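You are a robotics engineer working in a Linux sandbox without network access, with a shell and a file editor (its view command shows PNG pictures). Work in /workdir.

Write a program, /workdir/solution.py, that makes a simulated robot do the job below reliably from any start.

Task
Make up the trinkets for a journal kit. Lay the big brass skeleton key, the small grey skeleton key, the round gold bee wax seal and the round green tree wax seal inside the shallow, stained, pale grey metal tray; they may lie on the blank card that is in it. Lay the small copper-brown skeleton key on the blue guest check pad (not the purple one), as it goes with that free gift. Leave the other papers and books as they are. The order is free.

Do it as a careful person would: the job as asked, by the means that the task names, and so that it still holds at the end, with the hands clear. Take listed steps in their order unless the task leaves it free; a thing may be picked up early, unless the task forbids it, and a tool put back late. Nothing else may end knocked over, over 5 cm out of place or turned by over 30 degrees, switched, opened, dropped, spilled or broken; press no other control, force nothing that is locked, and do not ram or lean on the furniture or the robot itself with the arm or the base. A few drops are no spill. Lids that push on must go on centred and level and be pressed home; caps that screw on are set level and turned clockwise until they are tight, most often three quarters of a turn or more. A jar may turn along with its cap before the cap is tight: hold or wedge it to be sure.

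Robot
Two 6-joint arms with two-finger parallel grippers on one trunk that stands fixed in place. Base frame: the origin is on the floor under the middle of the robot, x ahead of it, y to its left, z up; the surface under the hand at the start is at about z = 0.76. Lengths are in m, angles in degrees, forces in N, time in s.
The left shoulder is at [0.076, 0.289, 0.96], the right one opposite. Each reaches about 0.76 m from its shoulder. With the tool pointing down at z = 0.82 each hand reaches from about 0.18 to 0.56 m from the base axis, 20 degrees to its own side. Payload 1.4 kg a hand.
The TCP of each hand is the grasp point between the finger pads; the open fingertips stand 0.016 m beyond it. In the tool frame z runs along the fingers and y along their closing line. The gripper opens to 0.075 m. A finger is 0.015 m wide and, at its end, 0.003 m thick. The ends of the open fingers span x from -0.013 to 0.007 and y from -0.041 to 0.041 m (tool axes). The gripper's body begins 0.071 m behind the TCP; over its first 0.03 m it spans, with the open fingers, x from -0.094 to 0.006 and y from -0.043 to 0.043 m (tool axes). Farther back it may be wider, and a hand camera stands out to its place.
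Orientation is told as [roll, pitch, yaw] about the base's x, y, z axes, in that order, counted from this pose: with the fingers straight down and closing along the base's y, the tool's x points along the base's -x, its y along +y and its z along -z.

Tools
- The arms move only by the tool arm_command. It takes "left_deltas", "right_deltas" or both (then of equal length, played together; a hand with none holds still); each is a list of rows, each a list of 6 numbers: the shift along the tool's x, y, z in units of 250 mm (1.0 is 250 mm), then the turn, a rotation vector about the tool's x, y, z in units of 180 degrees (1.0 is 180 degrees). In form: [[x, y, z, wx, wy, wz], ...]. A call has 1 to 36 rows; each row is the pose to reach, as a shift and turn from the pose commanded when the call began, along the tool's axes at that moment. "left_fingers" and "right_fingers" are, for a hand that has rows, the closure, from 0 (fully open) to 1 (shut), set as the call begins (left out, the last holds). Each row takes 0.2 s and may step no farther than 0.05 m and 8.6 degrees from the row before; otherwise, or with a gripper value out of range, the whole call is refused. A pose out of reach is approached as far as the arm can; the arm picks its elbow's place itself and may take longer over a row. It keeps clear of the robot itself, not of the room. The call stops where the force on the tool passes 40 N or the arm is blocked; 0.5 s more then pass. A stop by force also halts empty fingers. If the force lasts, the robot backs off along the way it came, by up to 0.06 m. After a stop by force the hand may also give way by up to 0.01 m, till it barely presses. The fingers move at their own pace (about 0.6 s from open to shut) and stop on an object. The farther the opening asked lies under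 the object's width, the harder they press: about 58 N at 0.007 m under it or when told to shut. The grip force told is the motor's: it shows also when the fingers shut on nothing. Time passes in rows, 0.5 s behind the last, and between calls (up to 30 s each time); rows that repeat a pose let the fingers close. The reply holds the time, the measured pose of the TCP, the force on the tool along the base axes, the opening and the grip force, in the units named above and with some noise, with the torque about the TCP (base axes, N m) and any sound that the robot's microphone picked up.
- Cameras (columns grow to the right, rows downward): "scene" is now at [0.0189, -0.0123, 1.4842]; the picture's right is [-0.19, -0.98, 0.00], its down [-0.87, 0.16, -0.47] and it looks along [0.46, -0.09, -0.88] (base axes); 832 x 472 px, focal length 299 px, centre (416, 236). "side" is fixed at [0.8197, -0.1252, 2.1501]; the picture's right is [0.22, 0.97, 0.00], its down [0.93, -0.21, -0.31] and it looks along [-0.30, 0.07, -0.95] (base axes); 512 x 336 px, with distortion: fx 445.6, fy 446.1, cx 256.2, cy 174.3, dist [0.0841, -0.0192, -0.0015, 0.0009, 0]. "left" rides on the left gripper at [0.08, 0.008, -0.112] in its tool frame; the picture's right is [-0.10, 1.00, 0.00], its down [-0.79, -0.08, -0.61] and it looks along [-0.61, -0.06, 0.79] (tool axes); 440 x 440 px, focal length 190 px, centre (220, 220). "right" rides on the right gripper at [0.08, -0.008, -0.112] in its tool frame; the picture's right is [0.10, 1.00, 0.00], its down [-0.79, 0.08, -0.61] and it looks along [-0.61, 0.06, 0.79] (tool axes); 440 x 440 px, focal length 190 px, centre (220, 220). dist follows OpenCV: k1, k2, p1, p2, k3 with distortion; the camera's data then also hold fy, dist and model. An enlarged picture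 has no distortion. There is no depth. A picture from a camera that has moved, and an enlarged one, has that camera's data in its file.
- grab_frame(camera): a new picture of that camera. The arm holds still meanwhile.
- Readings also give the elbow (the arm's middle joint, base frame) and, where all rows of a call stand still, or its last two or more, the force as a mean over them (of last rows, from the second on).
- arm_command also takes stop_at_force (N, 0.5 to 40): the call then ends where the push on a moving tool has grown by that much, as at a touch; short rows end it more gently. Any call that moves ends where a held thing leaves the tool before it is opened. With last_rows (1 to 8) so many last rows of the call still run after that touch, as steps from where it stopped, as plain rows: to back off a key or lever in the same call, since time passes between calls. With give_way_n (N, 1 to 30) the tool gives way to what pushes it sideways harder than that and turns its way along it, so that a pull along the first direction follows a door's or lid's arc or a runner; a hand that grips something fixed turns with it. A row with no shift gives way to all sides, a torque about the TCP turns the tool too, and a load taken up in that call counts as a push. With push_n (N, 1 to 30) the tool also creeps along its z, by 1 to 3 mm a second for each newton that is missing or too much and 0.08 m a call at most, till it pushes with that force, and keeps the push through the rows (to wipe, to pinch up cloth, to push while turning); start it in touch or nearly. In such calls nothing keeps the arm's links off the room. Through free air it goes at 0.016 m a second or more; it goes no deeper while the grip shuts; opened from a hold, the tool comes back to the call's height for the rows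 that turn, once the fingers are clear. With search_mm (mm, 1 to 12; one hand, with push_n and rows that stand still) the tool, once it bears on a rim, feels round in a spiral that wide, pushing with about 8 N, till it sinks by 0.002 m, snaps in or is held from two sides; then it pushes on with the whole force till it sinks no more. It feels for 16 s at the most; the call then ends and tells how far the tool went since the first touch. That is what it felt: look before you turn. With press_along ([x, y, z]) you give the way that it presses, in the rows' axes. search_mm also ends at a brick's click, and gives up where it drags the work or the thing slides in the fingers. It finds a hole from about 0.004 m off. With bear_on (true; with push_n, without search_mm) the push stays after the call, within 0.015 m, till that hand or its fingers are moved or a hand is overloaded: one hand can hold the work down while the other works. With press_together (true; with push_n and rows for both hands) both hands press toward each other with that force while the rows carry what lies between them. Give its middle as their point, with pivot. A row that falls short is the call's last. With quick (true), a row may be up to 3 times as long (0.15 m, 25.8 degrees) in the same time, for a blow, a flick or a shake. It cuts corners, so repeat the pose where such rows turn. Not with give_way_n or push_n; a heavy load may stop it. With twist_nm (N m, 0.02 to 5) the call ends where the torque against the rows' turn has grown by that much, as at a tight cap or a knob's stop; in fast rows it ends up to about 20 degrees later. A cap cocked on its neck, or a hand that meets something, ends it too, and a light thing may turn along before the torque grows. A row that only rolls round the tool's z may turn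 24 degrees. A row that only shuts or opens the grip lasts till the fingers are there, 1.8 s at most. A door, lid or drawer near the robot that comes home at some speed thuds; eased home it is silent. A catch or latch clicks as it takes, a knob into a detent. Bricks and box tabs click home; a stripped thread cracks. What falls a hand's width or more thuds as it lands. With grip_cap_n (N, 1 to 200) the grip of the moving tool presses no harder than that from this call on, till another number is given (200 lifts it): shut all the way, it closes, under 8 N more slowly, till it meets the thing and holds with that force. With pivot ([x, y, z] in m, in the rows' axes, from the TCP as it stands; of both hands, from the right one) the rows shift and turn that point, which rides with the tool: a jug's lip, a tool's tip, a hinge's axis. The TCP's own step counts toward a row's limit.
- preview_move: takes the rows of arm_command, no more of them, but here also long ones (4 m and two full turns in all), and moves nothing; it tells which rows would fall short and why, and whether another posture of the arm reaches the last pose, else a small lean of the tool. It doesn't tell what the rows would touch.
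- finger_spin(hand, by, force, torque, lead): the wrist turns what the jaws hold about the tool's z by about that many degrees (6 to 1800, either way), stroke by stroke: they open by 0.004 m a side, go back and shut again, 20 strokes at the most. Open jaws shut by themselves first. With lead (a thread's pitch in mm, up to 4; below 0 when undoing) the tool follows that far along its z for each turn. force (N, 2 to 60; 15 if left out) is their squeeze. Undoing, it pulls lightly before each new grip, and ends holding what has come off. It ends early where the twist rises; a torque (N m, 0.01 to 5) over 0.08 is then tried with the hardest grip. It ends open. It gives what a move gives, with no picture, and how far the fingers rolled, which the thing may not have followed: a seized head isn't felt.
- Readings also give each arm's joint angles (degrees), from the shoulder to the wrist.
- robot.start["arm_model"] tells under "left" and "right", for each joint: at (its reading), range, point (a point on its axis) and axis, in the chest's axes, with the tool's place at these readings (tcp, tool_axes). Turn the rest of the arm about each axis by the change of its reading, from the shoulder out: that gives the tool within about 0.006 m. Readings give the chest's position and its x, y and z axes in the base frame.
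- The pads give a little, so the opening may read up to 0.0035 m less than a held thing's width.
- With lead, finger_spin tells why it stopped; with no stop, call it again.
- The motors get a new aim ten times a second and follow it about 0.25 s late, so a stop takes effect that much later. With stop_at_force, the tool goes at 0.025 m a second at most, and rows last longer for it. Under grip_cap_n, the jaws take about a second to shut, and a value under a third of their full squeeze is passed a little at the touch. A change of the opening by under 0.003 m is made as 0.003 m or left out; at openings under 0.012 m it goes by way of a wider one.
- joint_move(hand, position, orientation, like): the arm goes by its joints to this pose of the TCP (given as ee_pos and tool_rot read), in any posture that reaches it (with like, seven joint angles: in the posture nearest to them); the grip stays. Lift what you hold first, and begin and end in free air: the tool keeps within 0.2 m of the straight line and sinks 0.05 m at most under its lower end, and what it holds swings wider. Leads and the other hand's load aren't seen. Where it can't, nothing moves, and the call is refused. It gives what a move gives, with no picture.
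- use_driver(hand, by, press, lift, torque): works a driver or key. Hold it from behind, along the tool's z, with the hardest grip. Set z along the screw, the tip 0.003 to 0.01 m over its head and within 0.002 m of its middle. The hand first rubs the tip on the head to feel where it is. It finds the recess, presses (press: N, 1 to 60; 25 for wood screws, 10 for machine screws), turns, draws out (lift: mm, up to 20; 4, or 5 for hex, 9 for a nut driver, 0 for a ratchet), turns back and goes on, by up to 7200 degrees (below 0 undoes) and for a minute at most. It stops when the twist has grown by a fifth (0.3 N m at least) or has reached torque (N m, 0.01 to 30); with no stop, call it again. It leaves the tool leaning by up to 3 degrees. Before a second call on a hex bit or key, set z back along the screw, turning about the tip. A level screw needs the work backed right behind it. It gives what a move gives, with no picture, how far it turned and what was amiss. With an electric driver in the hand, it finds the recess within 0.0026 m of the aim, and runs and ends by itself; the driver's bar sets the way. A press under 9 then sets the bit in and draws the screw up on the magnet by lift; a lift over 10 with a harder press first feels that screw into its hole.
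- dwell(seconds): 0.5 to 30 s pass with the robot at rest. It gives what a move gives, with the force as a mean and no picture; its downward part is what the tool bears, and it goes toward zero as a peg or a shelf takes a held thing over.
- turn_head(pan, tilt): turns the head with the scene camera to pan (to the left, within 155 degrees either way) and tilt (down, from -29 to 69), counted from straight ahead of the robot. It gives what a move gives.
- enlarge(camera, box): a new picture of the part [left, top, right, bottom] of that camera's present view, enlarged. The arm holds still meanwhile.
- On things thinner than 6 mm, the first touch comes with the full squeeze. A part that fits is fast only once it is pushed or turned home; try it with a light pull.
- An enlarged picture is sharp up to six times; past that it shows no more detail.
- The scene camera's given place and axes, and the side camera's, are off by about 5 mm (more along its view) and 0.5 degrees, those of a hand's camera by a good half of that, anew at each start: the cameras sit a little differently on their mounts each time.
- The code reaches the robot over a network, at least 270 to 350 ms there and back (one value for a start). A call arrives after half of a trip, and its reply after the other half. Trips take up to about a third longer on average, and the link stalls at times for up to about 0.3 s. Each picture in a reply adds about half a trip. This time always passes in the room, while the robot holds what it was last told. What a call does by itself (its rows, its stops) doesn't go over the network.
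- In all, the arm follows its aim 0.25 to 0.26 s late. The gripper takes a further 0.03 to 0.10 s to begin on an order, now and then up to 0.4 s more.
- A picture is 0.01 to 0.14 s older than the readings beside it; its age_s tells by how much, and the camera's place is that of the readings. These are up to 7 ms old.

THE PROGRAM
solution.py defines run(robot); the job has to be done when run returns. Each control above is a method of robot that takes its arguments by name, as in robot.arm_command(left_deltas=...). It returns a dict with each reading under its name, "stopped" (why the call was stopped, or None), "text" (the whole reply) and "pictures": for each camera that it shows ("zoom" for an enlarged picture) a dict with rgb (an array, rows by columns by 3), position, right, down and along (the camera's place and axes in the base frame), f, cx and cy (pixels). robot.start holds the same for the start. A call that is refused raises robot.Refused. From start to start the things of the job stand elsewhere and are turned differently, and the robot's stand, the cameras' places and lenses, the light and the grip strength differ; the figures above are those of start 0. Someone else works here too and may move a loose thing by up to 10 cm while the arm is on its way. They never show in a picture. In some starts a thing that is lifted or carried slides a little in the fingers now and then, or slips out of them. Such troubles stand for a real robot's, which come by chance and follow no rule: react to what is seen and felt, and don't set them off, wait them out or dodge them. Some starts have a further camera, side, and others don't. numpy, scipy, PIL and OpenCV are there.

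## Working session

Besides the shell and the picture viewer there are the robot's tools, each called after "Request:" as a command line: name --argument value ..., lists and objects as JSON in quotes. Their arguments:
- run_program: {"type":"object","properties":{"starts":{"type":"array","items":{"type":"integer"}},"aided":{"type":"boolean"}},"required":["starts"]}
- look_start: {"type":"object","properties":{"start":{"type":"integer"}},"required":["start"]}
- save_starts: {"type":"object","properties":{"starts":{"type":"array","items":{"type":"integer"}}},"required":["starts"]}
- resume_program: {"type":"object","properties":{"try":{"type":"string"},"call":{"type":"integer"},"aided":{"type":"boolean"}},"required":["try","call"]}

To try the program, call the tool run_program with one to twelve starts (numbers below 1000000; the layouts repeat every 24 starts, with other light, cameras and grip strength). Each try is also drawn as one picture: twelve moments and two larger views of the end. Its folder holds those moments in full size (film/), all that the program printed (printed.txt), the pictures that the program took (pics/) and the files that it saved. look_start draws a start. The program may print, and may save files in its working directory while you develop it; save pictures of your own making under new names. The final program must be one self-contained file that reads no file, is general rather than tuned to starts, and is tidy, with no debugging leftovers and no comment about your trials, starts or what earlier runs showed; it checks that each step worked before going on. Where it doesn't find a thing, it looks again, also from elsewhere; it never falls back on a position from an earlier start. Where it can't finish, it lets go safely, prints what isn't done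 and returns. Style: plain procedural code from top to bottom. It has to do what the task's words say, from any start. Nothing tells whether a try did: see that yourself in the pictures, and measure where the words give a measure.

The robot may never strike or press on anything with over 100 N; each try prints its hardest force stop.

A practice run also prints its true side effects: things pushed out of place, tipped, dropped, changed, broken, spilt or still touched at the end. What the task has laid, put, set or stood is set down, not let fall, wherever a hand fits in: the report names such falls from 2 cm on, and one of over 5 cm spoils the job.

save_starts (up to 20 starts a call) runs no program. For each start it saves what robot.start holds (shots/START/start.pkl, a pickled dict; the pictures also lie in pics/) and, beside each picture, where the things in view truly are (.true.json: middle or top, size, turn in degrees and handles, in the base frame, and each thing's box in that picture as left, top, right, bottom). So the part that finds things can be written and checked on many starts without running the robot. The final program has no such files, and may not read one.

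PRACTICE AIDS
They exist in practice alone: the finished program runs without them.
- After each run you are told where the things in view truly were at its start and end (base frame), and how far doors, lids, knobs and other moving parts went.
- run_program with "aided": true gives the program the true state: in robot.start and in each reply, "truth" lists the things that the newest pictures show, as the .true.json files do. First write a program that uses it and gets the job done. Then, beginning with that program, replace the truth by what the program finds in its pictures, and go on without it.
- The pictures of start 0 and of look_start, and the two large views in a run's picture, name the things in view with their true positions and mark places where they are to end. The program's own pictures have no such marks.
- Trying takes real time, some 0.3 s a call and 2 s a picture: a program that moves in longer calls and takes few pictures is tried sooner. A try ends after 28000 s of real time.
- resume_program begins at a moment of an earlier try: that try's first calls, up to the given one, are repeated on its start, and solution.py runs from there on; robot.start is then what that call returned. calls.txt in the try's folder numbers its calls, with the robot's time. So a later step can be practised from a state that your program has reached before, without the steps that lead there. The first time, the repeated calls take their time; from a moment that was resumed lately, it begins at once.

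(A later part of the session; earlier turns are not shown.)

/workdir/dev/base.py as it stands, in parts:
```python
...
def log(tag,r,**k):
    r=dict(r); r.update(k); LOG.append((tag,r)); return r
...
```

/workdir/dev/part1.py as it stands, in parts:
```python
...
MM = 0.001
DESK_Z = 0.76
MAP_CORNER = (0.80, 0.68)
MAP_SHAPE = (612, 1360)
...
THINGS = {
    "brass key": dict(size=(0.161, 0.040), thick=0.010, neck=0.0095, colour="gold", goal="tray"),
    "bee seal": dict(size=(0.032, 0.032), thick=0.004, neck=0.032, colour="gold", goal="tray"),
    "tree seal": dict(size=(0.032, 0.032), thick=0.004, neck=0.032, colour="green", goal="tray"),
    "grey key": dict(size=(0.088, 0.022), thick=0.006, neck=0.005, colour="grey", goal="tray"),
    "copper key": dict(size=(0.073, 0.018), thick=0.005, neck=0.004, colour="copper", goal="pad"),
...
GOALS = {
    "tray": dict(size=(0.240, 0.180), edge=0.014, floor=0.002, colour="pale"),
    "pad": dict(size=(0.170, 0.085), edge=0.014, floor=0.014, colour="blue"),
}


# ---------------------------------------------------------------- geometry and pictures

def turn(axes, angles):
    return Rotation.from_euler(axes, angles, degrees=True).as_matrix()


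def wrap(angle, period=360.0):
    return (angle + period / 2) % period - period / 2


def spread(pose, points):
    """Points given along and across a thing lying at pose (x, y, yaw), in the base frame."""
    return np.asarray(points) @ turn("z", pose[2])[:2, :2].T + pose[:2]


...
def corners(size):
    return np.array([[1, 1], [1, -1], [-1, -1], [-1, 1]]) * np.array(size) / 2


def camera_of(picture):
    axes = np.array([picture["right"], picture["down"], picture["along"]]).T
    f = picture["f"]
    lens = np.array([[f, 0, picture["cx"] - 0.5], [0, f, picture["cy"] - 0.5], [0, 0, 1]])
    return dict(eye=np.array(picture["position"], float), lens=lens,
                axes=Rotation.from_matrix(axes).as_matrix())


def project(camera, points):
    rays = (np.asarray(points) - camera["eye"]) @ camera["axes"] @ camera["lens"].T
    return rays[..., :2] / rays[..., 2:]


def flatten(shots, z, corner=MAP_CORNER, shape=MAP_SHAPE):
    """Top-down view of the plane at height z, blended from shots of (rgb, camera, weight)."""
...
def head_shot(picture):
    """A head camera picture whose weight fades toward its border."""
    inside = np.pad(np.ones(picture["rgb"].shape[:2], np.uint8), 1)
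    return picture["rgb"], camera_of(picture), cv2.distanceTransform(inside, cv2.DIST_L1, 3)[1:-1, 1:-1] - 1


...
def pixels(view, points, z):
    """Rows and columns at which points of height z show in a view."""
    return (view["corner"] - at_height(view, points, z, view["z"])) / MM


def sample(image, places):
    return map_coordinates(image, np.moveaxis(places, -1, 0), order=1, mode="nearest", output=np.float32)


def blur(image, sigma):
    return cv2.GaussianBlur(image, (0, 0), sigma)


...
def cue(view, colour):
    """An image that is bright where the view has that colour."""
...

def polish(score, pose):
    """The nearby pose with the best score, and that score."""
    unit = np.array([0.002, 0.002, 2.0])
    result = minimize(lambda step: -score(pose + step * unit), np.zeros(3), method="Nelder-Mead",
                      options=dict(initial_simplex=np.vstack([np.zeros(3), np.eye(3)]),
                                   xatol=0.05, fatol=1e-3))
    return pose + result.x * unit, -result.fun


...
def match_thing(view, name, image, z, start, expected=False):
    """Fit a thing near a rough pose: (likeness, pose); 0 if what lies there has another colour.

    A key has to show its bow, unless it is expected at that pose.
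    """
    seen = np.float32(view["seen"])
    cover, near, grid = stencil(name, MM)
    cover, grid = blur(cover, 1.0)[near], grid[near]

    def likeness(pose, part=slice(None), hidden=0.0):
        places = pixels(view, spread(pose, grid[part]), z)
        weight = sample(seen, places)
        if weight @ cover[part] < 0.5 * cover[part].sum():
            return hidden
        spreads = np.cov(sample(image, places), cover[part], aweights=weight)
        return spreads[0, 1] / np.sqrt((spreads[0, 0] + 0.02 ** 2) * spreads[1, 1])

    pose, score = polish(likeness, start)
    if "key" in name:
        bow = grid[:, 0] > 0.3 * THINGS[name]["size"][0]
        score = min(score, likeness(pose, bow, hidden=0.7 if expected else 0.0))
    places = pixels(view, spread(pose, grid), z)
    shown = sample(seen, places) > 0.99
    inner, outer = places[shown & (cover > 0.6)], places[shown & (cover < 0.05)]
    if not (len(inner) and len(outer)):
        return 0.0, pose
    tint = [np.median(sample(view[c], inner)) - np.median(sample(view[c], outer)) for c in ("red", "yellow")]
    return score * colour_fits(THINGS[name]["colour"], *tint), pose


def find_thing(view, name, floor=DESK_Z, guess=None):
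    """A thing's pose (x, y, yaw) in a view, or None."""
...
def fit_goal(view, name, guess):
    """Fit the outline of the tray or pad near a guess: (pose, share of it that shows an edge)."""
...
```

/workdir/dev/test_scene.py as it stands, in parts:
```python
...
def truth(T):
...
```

View /tmp/a.png

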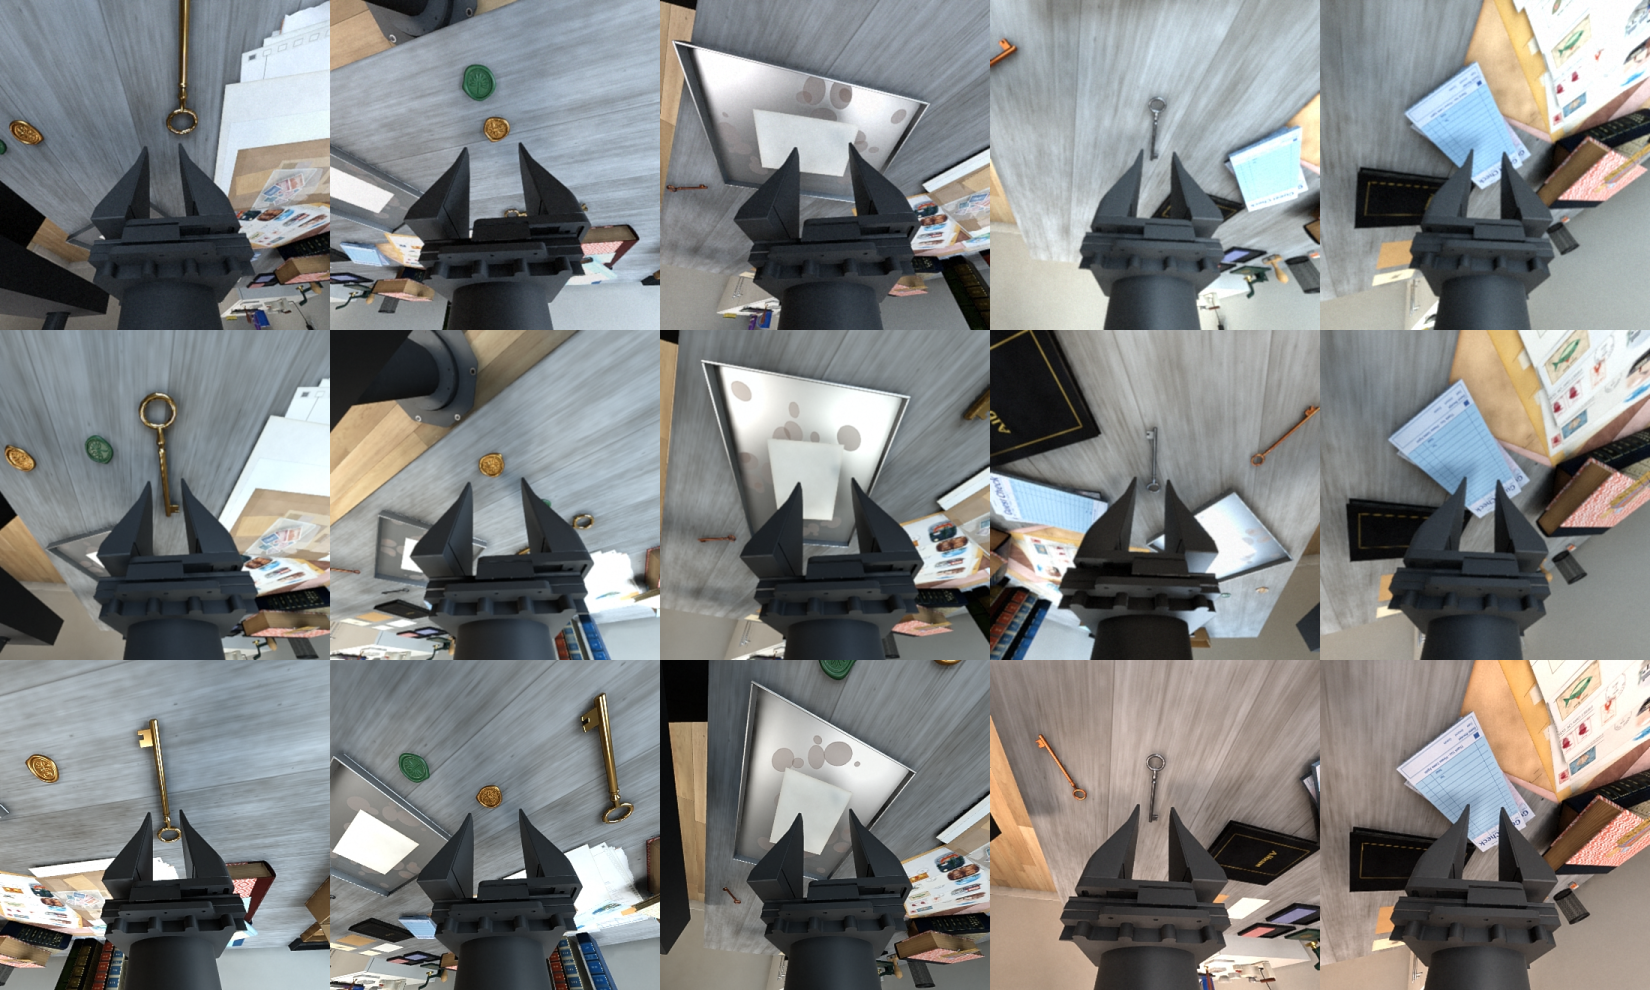

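View /tmp/b.png

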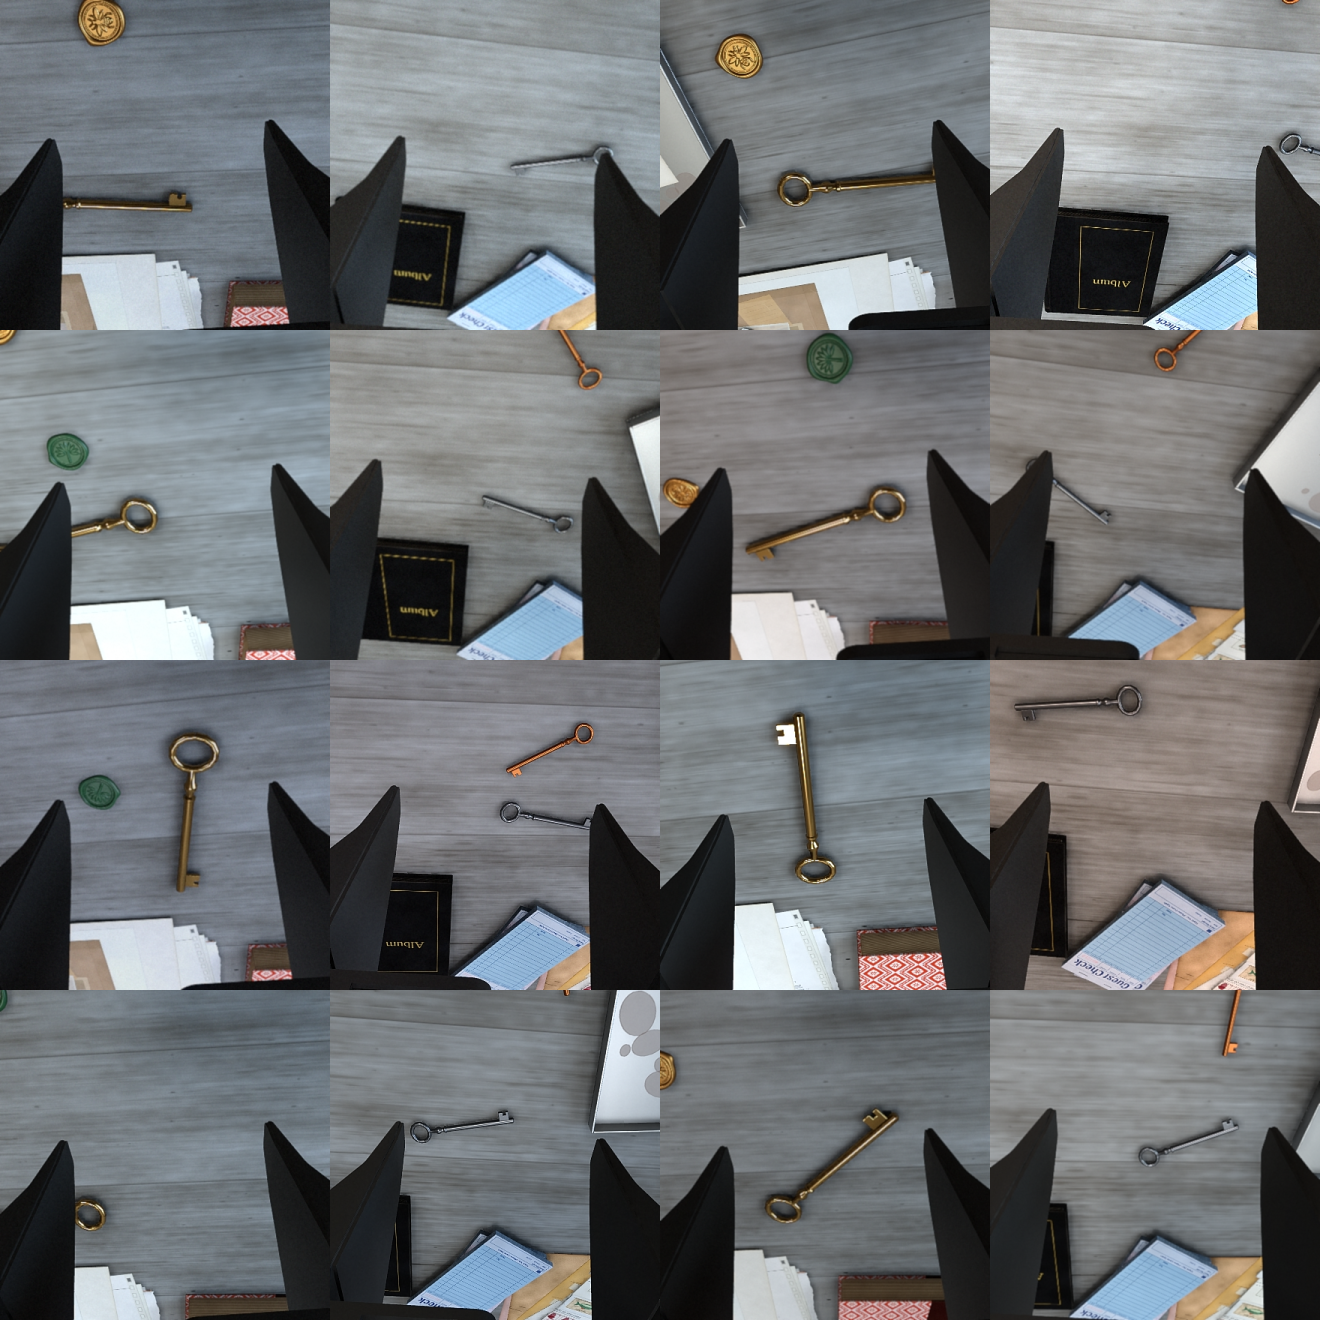

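```bash
cd /workdir/dev; python - <<'E'
import pickle,numpy as np
np.set_printoptions(precision=4,suppress=True,linewidth=200)
from kin1 import fk,J
np.set_printoptions(precision=4,suppress=True,linewidth=200)
L=pickle.load(open('/workdir/runs/005_start2/log.pkl','rb'))
s=L[0][1]; print([k for k in s])
m=s['arm_model']['left']
for k in m: print(k,np.array(m[k]))
from scipy.spatial.transform import Rotation as Rot
A=np.array(m['tool_axes']).T
print('points in tool frame',(np.array(m['point'])-m['tcp'])@A)
P=np.array(m['point']);print(np.linalg.norm(np.diff(P,axis=0),axis=1))
for t in s['truth']:
    if 'centre' in t: print(t['name'],np.round(t['centre'],3),np.round(t.get('size',0),3),t.get('yaw'))
print(L[3][1]['text'][:900])
E
```

```text
['stopped', 'text', 'time_s', 'left_ee_pos', 'left_tool_rot', 'left_force', 'left_ft_torque', 'left_finger_gap', 'left_finger_force', 'left_joint angles', 'left_elbow', 'right_ee_pos', 'right_tool_rot', 'right_force', 'right_ft_torque', 'right_finger_gap', 'right_finger_force', 'right_joint angles', 'right_elbow', 'chest position', 'chest axes', 'head pan, tilt', 'truth', 'pictures', 'arm_model']
at [-32.44   4.77   0.    93.17  81.69  90.66 -32.3 ]
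range [[-148.  173.]
 [ -88.  118.]
 [   0.    0.]
 [   2.  175.]
 [ -88.   88.]
 [   2.  178.]
 [-118.  118.]]
point [[ 0.06    0.3    -0.0409]
 [ 0.0769  0.3107  0.    ]
 [ 0.0769  0.3107  0.    ]
 [ 0.0954  0.3225  0.2631]
 [ 0.3072  0.4571  0.2886]
 [ 0.3409  0.4786  0.2149]
 [ 0.3076  0.4578  0.1793]]
axis [[ 0.      0.     -1.    ]
 [-0.5364  0.844   0.    ]
 [ 0.      0.      0.    ]
 [-0.5364  0.844   0.    ]
 [-0.5364  0.844   0.    ]
 [ 0.844   0.5364  0.0063]
 [ 0.0009 -0.0132  0.9999]]
slides [False False False False False False False]
tcp [0.2635 0.4595 0.0484]
tool_axes [[-1.     -0.0024  0.0008]
 [-0.0024  0.9999  0.0132]
 [-0.0009  0.0132 -0.9999]]
points in tool frame [[ 0.2038 -0.1602  0.0874]
 [ 0.1869 -0.149   0.0466]
 [ 0.1869 -0.149   0.0466]
 [ 0.1686 -0.1337 -0.2163]
 [-0.0435  0.0007 -0.2402]
 [-0.0773  0.0211 -0.1663]
 [-0.044  -0.0001 -0.1309]]
[0.0455 0.     0.264  0.2522 0.0838 0.053 ]
brass skeleton key [0.481 0.231 0.765] [0.163 0.043 0.01 ] -95.0
bee wax seal [0.318 0.254 0.762] [0.032 0.032 0.004] -178.0
tree wax seal [0.267 0.249 0.762] [0.033 0.032 0.004] 67.0
small skeleton key [ 0.425 -0.239  0.763] [0.09  0.025 0.006] 106.0
small skeleton key [ 0.254 -0.232  0.762] [0.075 0.019 0.006] -137.0
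guest check pad [ 0.63  -0.247  0.771] [0.085 0.17  0.006] -126.0
dyeing tray [ 0.365 -0.026  0.767] [0.24  0.18  0.014] -152.0
blank dyeing card [ 0.365 -0.026  0.762] [0.127 0.089 0.   ] -149.0
sleigh envelope [ 0.604 -0.024  0.765] [0.163 0.08  0.001] -113.0
top check of the blue pad [ 0.625 -0.244  0.774] 0 None
top check of the purple pad [ 0.633 -0.243  0.767] 0 None
guest check pad [ 0.638 -0.245  0.764] [0.085 0.17  0.006] -115.0
teddy bear envelope [ 0.643 -0.032  0.765] [0.165 0.09  0.001] -113.0
black album cover [ 0.576 -0.381  0.771] 0 None
black album [ 0.576 -0.384  0.766] [0.125 0.16  0.012] 88.0
time_s: 7.6
left_ee_pos: [0.139, 0.5486, 0.9993]
left_tool_rot: [0.2, 0.1, 59.7]
left_force: [0.1, -0.9, -0.5]
left_ft_torque: [-0.03, 0.03, -0.04]
left_finger_gap: 0.0751
left_finger_force: 0.0
left_joint angles: [-70.5, 7.1, 0.0, 92.6, 80.3, 90.2, -10.8]
left_elbow: [0.0779, 0.35, 1.222]
right_ee_pos: [0.1385, -0.5487, 1.0]
right_tool_rot: [-0.2, -0.2, -60.1]
right_force: [-1.3, 3.2, -2.5]
right_ft_torque: [-0.04, 0.0, 0.0]
right_finger_gap: 0.0751
right_finger_force: 0.0
right_joint angles: [-70.6, 6.8, 0.0, 92.8, 80.1, 90.1, -10.5]
right_elbow: [0.0771, -0.3483, 1.222]
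chest position: [0.0001, -0.0001, 0.96]
chest axes: [[1.0, 0.0, 0.0], [0.0, 1.0, 0.0], [0.0, 0.0, 1.0]]
head pan, tilt: [0.1, 59.9]
```

```bash
cd /workdir/dev; python - <<'E'
s=open('part1.py').read()
s=s.replace('''def polish(score, pose):
    """The nearby pose with the best score, and that score."""
    unit = np.array([0.002, 0.002, 2.0])
''','''def polish(score, pose, unit=(0.002, 0.002, 2.0)):
    """The nearby pose with the best score, and that score."""
''')
s=s.replace('''        score = min(score, likeness(pose, bow, hidden=0.7 if expected else 0.0))
''','''        score = min(score, likeness(pose, bow, hidden=0.7 if expected else 0.0))
    else:
        pose[2] = 0.0
''')
s=s.replace('''    "pad": dict(size=(0.170, 0.085), edge=0.014, floor=0.014, colour="blue"),
}
''','''    "pad": dict(size=(0.170, 0.085), edge=0.014, floor=0.014, colour="blue"),
}

SIDES = {"left": 1, "right": -1}
TOOL_DOWN = np.diag([-1.0, 1.0, -1.0])
FULL_OPENING = 0.075
# A finger's cross-sections in the tool frame, from its end on: z, front x, back x, thickness.
FINGER = np.array([[0.016, 0.007, -0.004, 0.003], [-0.011, 0.007, -0.026, 0.007],
                   [-0.047, 0.007, -0.053, 0.0225], [-0.070, 0.007, -0.070, 0.030]])
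# Heights of the fingertips over the desk or over what a thing lies on.
TRAVEL, HOVER, CARRY, AIM = 0.11, 0.05, 0.035, 0.022
ATTEMPTS = 6
''')
open('part1.py','w').write(s)
E
cat > part2.py <<'E'


# ---------------------------------------------------------------- where a hand truly is

def read_pose(hand):
    """The TCP and the tool's axes as the motors tell them."""
    reply, side = hand["reply"], hand["side"]
    return np.array(reply[side + "_ee_pos"]), turn("xyz", reply[side + "_tool_rot"]) @ TOOL_DOWN


def gap(hand):
    return hand["reply"][hand["side"] + "_finger_gap"]


def tip_offset(axes):
    """From the TCP to the point midway between the lowest parts of the fingertips."""
    z, front, back, _ = FINGER[0]
    downhill = np.clip(-axes[2, 0] / 0.3, -1, 1)
    return axes @ [(front + back + downhill * (front - back)) / 2, 0, z]


def true_pose(hand):
    """The fingertips and the tool's axes on the map: the readings, corrected by the last look."""
    position, axes = read_pose(hand)
    axes = hand["twist"] @ axes
    return position + hand["shift"] + tip_offset(axes), axes


def calibrate(robot, hand):
    """Find how the camera sits on a wide open hand from the outline of its fingertips."""
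    picture = robot.enlarge(camera=hand["side"], box=[140, 130, 300, 290])["pictures"]["zoom"]
    camera, (position, axes) = camera_of(picture), read_pose(hand)
    camera.update(eye=axes.T @ (camera["eye"] - position), axes=axes.T @ camera["axes"])
    light = blur(np.log(np.float32(picture["rgb"]).mean(2) + 10), 1.0)
    (z0, front, back0, thick0), (z1, _, back1, thick1) = FINGER[:2]
    outline = np.array([[front, thick1, z1], [front, thick0, z0], [front, 0, z0],
                        [back0, 0, z0], [back1, 0, z1]]) + [0, gap(hand) / 2, 0]

    def contrast(offset):
        total = 0.0
        for way in (1, -1):
            ends = project(camera, outline * [1, way, 1] - offset)[:, ::-1]
            along = np.diff(ends, axis=0)
            outward = along[:, ::-1] * [way, -way] * 2 / np.linalg.norm(along, axis=1, keepdims=True)
            points = np.linspace(ends[:-1], ends[1:], 12)
            total += np.tanh((sample(light, points + outward) - sample(light, points - outward)) / 0.8).mean()
        return total / 2

    shifts = np.arange(-0.009, 0.0091, 0.0005)
    offset = max((np.array([x, y, 0.0]) for x in shifts for y in shifts), key=contrast)
    offset, score = polish(contrast, offset, unit=(0.001, 0.001, 0.002))
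    hand["mount"] = dict(eye=camera["eye"] + offset * (score > 0.2), axes=camera["axes"])
    return offset, score


def unhidden(hand, picture):
    """Weights for a hand camera's picture that leave out the gripper."""
    camera = dict(hand["mount"], lens=camera_of(picture)["lens"])
    weight = np.pad(np.full(np.array(picture["rgb"].shape[:2]) - 2, 2, np.float32), 1)
    for way in (1, -1):
        for pair in zip(FINGER, FINGER[1:]):
            block = [[x, way * (gap(hand) / 2 + y), z] for z, front, back, thick in pair
                     for x in (front, back) for y in (0, thick)]
            cv2.fillConvexPoly(weight, cv2.convexHull(np.int32(project(camera, block) + 0.5)), 0)
    weight[int(project(camera, [0.0, 0.0, -0.04])[1]):] = 0
    return cv2.erode(weight, np.ones((7, 7), np.uint8))


def grain(view, covered=False):
    """The wood grain in a view at even contrast, and where bare desk shows."""
    light = view["light"]

    def mean(image, sigma, where):
        return blur(image * where, sigma) / (blur(np.float32(where), sigma) + 1e-4)

    seen = view["seen"]
    edges = np.uint8((np.abs(mean(light, 1, seen) - mean(light, 5, seen)) > 0.15) & seen)
    bare = seen & ~np.bool_(cv2.dilate(edges, np.ones((9, 9), np.uint8)) | covered)
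    detail = mean(light, 1, bare) - mean(light, 5, bare)
    return np.clip(detail / np.sqrt(mean(detail ** 2, 8, bare) + 1e-5), -2.5, 2.5) * bare, bare


def hand_view(rgb, camera, weight, z):
    """A top-down view of what lies round the point that a hand camera is over."""
    corner = np.round(camera["eye"][:2] - 0.04 * camera["axes"][:2, 1] / -1, 3) + 0.22
    return flatten([(rgb, camera, weight)], z, corner, (440, 440))


def match_grain(desk, view, reach, half):
    """Places in a view, and the places on the map that show the same patch of grain."""
    texture, bare = grain(view)
    offset = np.int32(np.round((MAP_CORNER - view["corner"]) / MM))
    pairs = []
    for cell in np.mgrid[half:bare.shape[0] - half:16, half:bare.shape[1] - half:16].reshape(2, -1).T:
        patch = tuple(slice(c - half, c + half + 1) for c in cell)
        area = tuple(slice(max(c - half - reach, 0), max(c + half + reach + 1, 0)) for c in cell + offset)
        if bare[patch].mean() < 0.7 or desk["bare"][area].shape != (2 * (half + reach) + 1,) * 2 \
                or desk["bare"][area].mean() < 0.5:
            continue
        scores = cv2.matchTemplate(desk["grain"][area], texture[patch], cv2.TM_CCOEFF_NORMED)
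        row, col = np.unravel_index(scores.argmax(), scores.shape)
        if scores[row, col] > 0.4 and 0 < min(row, col) and max(row, col) < 2 * reach:
            before, peak, after = np.array([scores[row - 1:row + 2, col], scores[row, col - 1:col + 2]]).T
            found = cell + [row, col] - reach + (before - after) / (2 * (before - 2 * peak + after) - 1e-9)
            pairs.append(view["corner"] - np.array([cell, found]) * MM)
    return np.reshape(pairs, (-1, 2, 2)).transpose(1, 0, 2)


def locate(desk, rgb, camera, weight):
    """Refine a hand camera's place by matching the desk's grain with the map; None if it can't."""
    for reach, half, tolerance in ((30, 22, 3.0), (8, 18, 1.5), (3, 16, 1.0)):
        shown, mapped = match_grain(desk, hand_view(rgb, camera, weight, DESK_Z), reach, half)
        if len(shown) < 12:
            return None
        _, agree = cv2.findHomography(shown / MM, mapped / MM, cv2.RANSAC, tolerance, maxIters=5000)
        if agree is None or agree.sum() < 12:
            return None
        shown, mapped = (np.insert(p[agree.ravel() > 0], 2, DESK_Z, axis=1) for p in (shown, mapped))
        spin, shift = cv2.solvePnPRefineLM(mapped, project(camera, shown), camera["lens"], None,
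                                           cv2.Rodrigues(camera["axes"].T)[0],
                                           -camera["axes"].T @ camera["eye"][:, None])
        axes = cv2.Rodrigues(spin)[0].T
        camera = dict(camera, axes=axes, eye=-axes @ shift.ravel())
    camera["n"] = (len(shown), len(agree), round(float((project(camera, mapped) - project(camera, mapped)).std()), 2))  # DEV
    return camera


def look(robot, hand, desk, z):
    """Correct a hand's pose from its camera, and return its top-down view of the level z."""
    picture = robot.grab_frame(camera=hand["side"])["pictures"][hand["side"]]
    rgb, weight, mount = picture["rgb"], unhidden(hand, picture), hand["mount"]
    position, axes = read_pose(hand)

    def camera_at(twist, shift):
        return dict(camera_of(picture), eye=position + shift + twist @ axes @ mount["eye"],
                    axes=twist @ axes @ mount["axes"])

    for yaw in (0, 3.5, -3.5):
        camera = locate(desk, rgb, camera_at(turn("z", yaw) @ hand["twist"], hand["shift"]), weight)
        if camera is not None:
            twist = camera["axes"] @ mount["axes"].T @ axes.T
            shift = camera["eye"] - twist @ axes @ mount["eye"] - position
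            if angle_of(twist) < 9 and np.linalg.norm(shift) < 0.04:
                hand.update(twist=twist, shift=shift)
                note("  look", yaw, camera["n"], Rotation.from_matrix(twist).as_rotvec(degrees=True), shift * 1000)  # DEV
                break
    else:  # DEV
        note("  look FAILED")  # DEV
    return hand_view(rgb, camera_at(hand["twist"], hand["shift"]), weight, z)


def angle_of(rotation):
    return np.degrees(Rotation.from_matrix(rotation).magnitude())
E
cat > test_hand.py <<'E'
import sys,pickle,time,glob
exec(open('part1.py').read()+open('part2.py').read())
from test_scene import truth
np.set_printoptions(precision=1,suppress=True,linewidth=200)
note=lambda *a:print(*a,end=' ')
class R:
    def enlarge(s,**k): return s.r
    def grab_frame(s,**k): return s.r
rb=R()
for f in sorted(glob.glob('../runs/005_*/log.pkl')):
    if len(sys.argv)>1 and f.split('start')[1].split('/')[0] not in sys.argv[1:]: continue
    L=pickle.load(open(f,'rb')); T=truth(L[0][1]['truth']); print(f)
    view=flatten([head_shot(r['pictures']['zoom']) for k,r in L if k=='zoom'],DESK_Z)
    G={n:fit_goal(view,n,T[n])[0] for n in GOALS}
    cov=np.zeros(MAP_SHAPE,np.uint8)
    for n in G: cv2.fillConvexPoly(cov,np.int32(pixels(view,spread(G[n],corners(np.array(GOALS[n]['size'])+0.01)),0.767))[:,::-1].copy(),1)
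    desk={};desk['grain'],desk['bare']=grain(view,cov)
    cv2.imwrite('/tmp/g.png',np.uint8(desk['grain']*50+128)*desk['bare'])
    for i,(k,r) in enumerate(L):
        rb.r=r
        if k=='fing':
            hand=dict(side=r['hand'],reply=L[i-1][1],twist=np.eye(3),shift=np.zeros(3)); o,s=calibrate(rb,hand); print(' cal',o*1000,round(s,2))
        if k=='hand':
            hand['reply']=L[i-1][1]; t=time.time()
            n=list(truth([r['thing']]))[0]
            if n in GOALS:
                v=look(rb,hand,desk,0.774); p,s=fit_goal(v,n,G[n]); print(n,(p-G[n])*[1000,1000,1],round(s,2),round(time.time()-t,1))
            else:
                v=look(rb,hand,desk,0.763); g=find_thing(view,n,guess=T[n]*[1,1,1]); p=find_thing(v,n,guess=g)
                if p is None: print(n,'NONE'); continue
                s=match_thing(v,n,cue(v,THINGS[n]['colour']),0.76+THINGS[n]['thick']/2,p,True)[0]
                print(n,(p-g)*[1000,1000,1],round(s,2),round(time.time()-t,1))
E
python test_hand.py 2 5 9
```

```text
../runs/005_start2/log.pkl
 cal [-0.6  0.1 -0.3] 0.44
  look 0 (105, 152, 0.0) [-2.1 -1.5  2.8] [-4.1  1.9 -5.3] brass key [ 31.2  73.1 361.2] 0.89 1.9
  look 0 (194, 205, 0.0) [-1.1 -2.   2. ] [ 1.8  3.1 -5.4] bee seal [0.2 0.6 0. ] 0.96 0.5
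  look 0 (136, 136, 0.0) [-1.2 -1.9  2.3] [ 2.2  3.4 -5.5] tree seal [0.2 0.8 0. ] 0.97 0.5
  look 0 (59, 67, 0.0) [-1.4 -1.1  2.3] [-0.1  1.7 -8.2] tray [17.6  9.1 -0. ] 0.07 0.5
 cal [ 5.5 -4.1  1.1] 0.74
  look 0 (210, 227, 0.0) [-1.7 -2.   0. ] [-3.4  6.3  0.5] grey key [0.5 0.2 0.1] 0.77 1.8
  look 0 (117, 123, 0.0) [-0.4 -3.3  0.1] [ 0.  11.5  0.6] copper key [0.1 0.  0.7] 0.92 3.4
  look 0 (95, 99, 0.0) [-0.1 -3.2  0.1] [-2.6 12.3 -1.1] tray [0.9 0.2 0.1] 0.95 0.3
  look 0 (48, 65, 0.0) [-0.6 -0.8 -0.6] [-6.4  8.1 -0.2] pad [-0.8 -0.3 -0.1] 0.82 0.4
../runs/005_start5/log.pkl
 cal [ 0.7 -1.1  8.8] 0.88
  look 0 (153, 179, 0.0) [ 0.7  1.1 -0.6] [9.  4.9 3. ] brass key [0.7 0.3 0.5] 0.86 0.6
  look 0 (162, 165, 0.0) [ 1.   0.6 -0.7] [9.1 7.  2.2] bee seal [0.1 0.5 0. ] 0.97 0.5
  look 0 (197, 203, 0.0) [ 0.7  1.  -1.1] [8.6 3.6 3.3] tree seal [0.3 0.3 0. ] 0.96 0.4
  look 0 (88, 94, 0.0) [ 1.6  0.7 -0.9] [7.4 6.9 0. ] tray [12.   6.   0.4] -0.09 0.3
 cal [-0.9  3.3  7.2] 0.77
  look 0 (129, 143, 0.0) [-1.2 -1.4 -3.3] [1.  1.3 3.4] grey key [ 1.5 -2.2 -0.3] 0.69 5.8
  look 0 (164, 175, 0.0) [-0.7 -2.2 -3.2] [2.7 2.6 1.9] copper key [0.  0.1 0.3] 0.89 0.6
  look 0 (53, 68, 0.0) [-0.7 -2.1 -3.3] [4.3 3.  1.4] tray [-0.7  0.1  0.1] 0.75 0.4
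  look 0 (44, 55, 0.0) [ 0.1 -0.8 -3.9] [ 3.6 -2.   2.2] pad [-1.7 -0.  -0.5] 0.94 0.4
../runs/005_start9/log.pkl
 cal [5.8 0.4 1.8] 0.88
  look 0 (252, 258, 0.0) [ 0.4  1.4 -1.3] [-3.7  5.4  5.3] brass key [ 0.  -0.5  0.2] 0.86 0.7
  look 0 (148, 160, 0.0) [ 1.4  0.9 -1.2] [-2.4  7.5  3.6] bee seal [0.5 0.9 0. ] 0.97 0.4
  look 0 (116, 124, 0.0) [ 2.1  0.5 -1.2] [-0.4  9.2  2.2] tree seal [0.2 0.7 0. ] 0.97 0.5
  look 0 (68, 70, 0.0) [ 2.4  0.2 -1.3] [ 2.4  8.7 -0. ] tray [ 6.8  4.9 -0.2] -0.44 0.5
 cal [-4.8 -0.3  8.1] 0.73
  look 0 (141, 152, 0.0) [-0.4  0.7 -0.4] [-4.7 -0.9  2.7] grey key [ 1.  -0.2 -0.4] 0.84 0.5
  look 0 (101, 104, 0.0) [-0.2  0.4 -0.4] [-5.5 -1.4  2. ] copper key [0.3 0.1 0.1] 0.92 3.7
  look 0 (59, 65, 0.0) [-1.  -1.  -0.2] [-4.  -7.3  2.5] tray [3.7 4.7 1. ] 0.09 0.4
  look 0 (59, 74, 0.0) [ 0.1  1.8 -1.1] [-2.4 -2.1  0.2] pad [-1.4 -0.  -0.6] 0.95 0.4
```

```bash
cd /workdir/dev; cat > /tmp/t.py <<'E'
import sys,pickle,time,glob
sys.path.insert(0,'.')
exec(open('part1.py').read()+open('part2.py').read())
from test_scene import truth
np.set_printoptions(precision=1,suppress=True,linewidth=200)
note=lambda *a:None
class R:
    def enlarge(s,**k): return s.r
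    def grab_frame(s,**k): return s.r
rb=R();ims=[];cal=[];O=[];V=[]
for f in sorted(glob.glob('../runs/005_*/log.pkl')):
    L=pickle.load(open(f,'rb')); T=truth(L[0][1]['truth'])
    view=flatten([head_shot(r['pictures']['zoom']) for k,r in L if k=='zoom'],DESK_Z)
    G={n:fit_goal(view,n,T[n])[0] for n in GOALS}
    for n in G: V.append(('head',n,view,G[n]))
    cov=np.zeros(MAP_SHAPE,np.uint8)
    for n in G: cv2.fillConvexPoly(cov,np.int32(pixels(view,spread(G[n],corners(np.array(GOALS[n]['size'])+0.01)),0.767))[:,::-1].copy(),1)
    desk={};desk['grain'],desk['bare']=grain(view,cov)
    for i,(k,r) in enumerate(L):
        rb.r=r
        if k=='fing':
            hand=dict(side=r['hand'],reply=L[i-1][1],twist=np.eye(3),shift=np.zeros(3)); o,s=calibrate(rb,hand); O.append([*o*1000,s])
            p=r['pictures']['zoom'];im=(255*(p['rgb'][...,::-1]/255.)**0.6).astype(np.uint8).copy();c=dict(hand['mount'],lens=camera_of(p)['lens'])
            for w in (1,-1):
                ol=(np.array([[.007,.0225,-.047],[.007,.007,-.011],[.007,.003,.016],[.007,0,.016],[-.004,0,.016],[-.026,0,-.011],[-.053,0,-.047]])+[0,gap(hand)/2,0])*[1,w,1]
                cv2.polylines(im,[np.int32(project(c,ol)*16)],False,(0,0,255),1,cv2.LINE_AA,4)
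            cal.append(im[130:330])
        if k=='hand':
            hand['reply']=L[i-1][1]
            n=list(truth([r['thing']]))[0]
            if n in GOALS:
                v=look(rb,hand,desk,0.774);V.append(('hand',n,v,G[n]))
                if n=='tray':
                    im=cv2.cvtColor(np.uint8(np.clip((v['light']-3)*100,0,255))*v['seen'],cv2.COLOR_GRAY2BGR)
                    for q in pixels(v,spread(G[n],corners(GOALS[n]['size'])),0.774): cv2.circle(im,(int(q[1]),int(q[0])),3,(0,0,255),1)
                    ims.append(im)
pickle.dump(V,open('/tmp/V.pkl','wb'))
O=np.array(O);print(O.T,O.mean(0),O.std(0))
cv2.imwrite('/tmp/a.png',np.vstack([np.hstack(ims[i:i+4]) for i in range(0,12,4)]))
cv2.imwrite('/tmp/b.png',np.vstack([np.hstack(cal[i:i+4]) for i in range(0,16,4)]))
E
python /tmp/t.py
```

```text
[[ 4.1  4.1  5.5 -4.9 -0.6  5.5 -0.8  2.2  0.7 -0.9 -1.4 -0.7 -1.8  0.6  5.8 -4.8]
 [-0.4 -3.2 -0.1 -1.6  0.1 -4.1 -2.7 -3.3 -1.1  3.3 -1.1  1.2 -0.9 -1.4  0.4 -0.3]
 [ 1.4 -2.2  3.1  7.2 -0.3  1.1  1.4  1.6  8.8  7.2  2.2 -0.4  4.5 -0.8  1.8  8.1]
 [ 0.9  0.8  0.9  0.8  0.4  0.7  0.9  0.8  0.9  0.8  0.9  0.8  0.9  0.8  0.9  0.7]] [ 0.8 -0.9  2.8  0.8] [3.3 1.8 3.3 0.1]
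```

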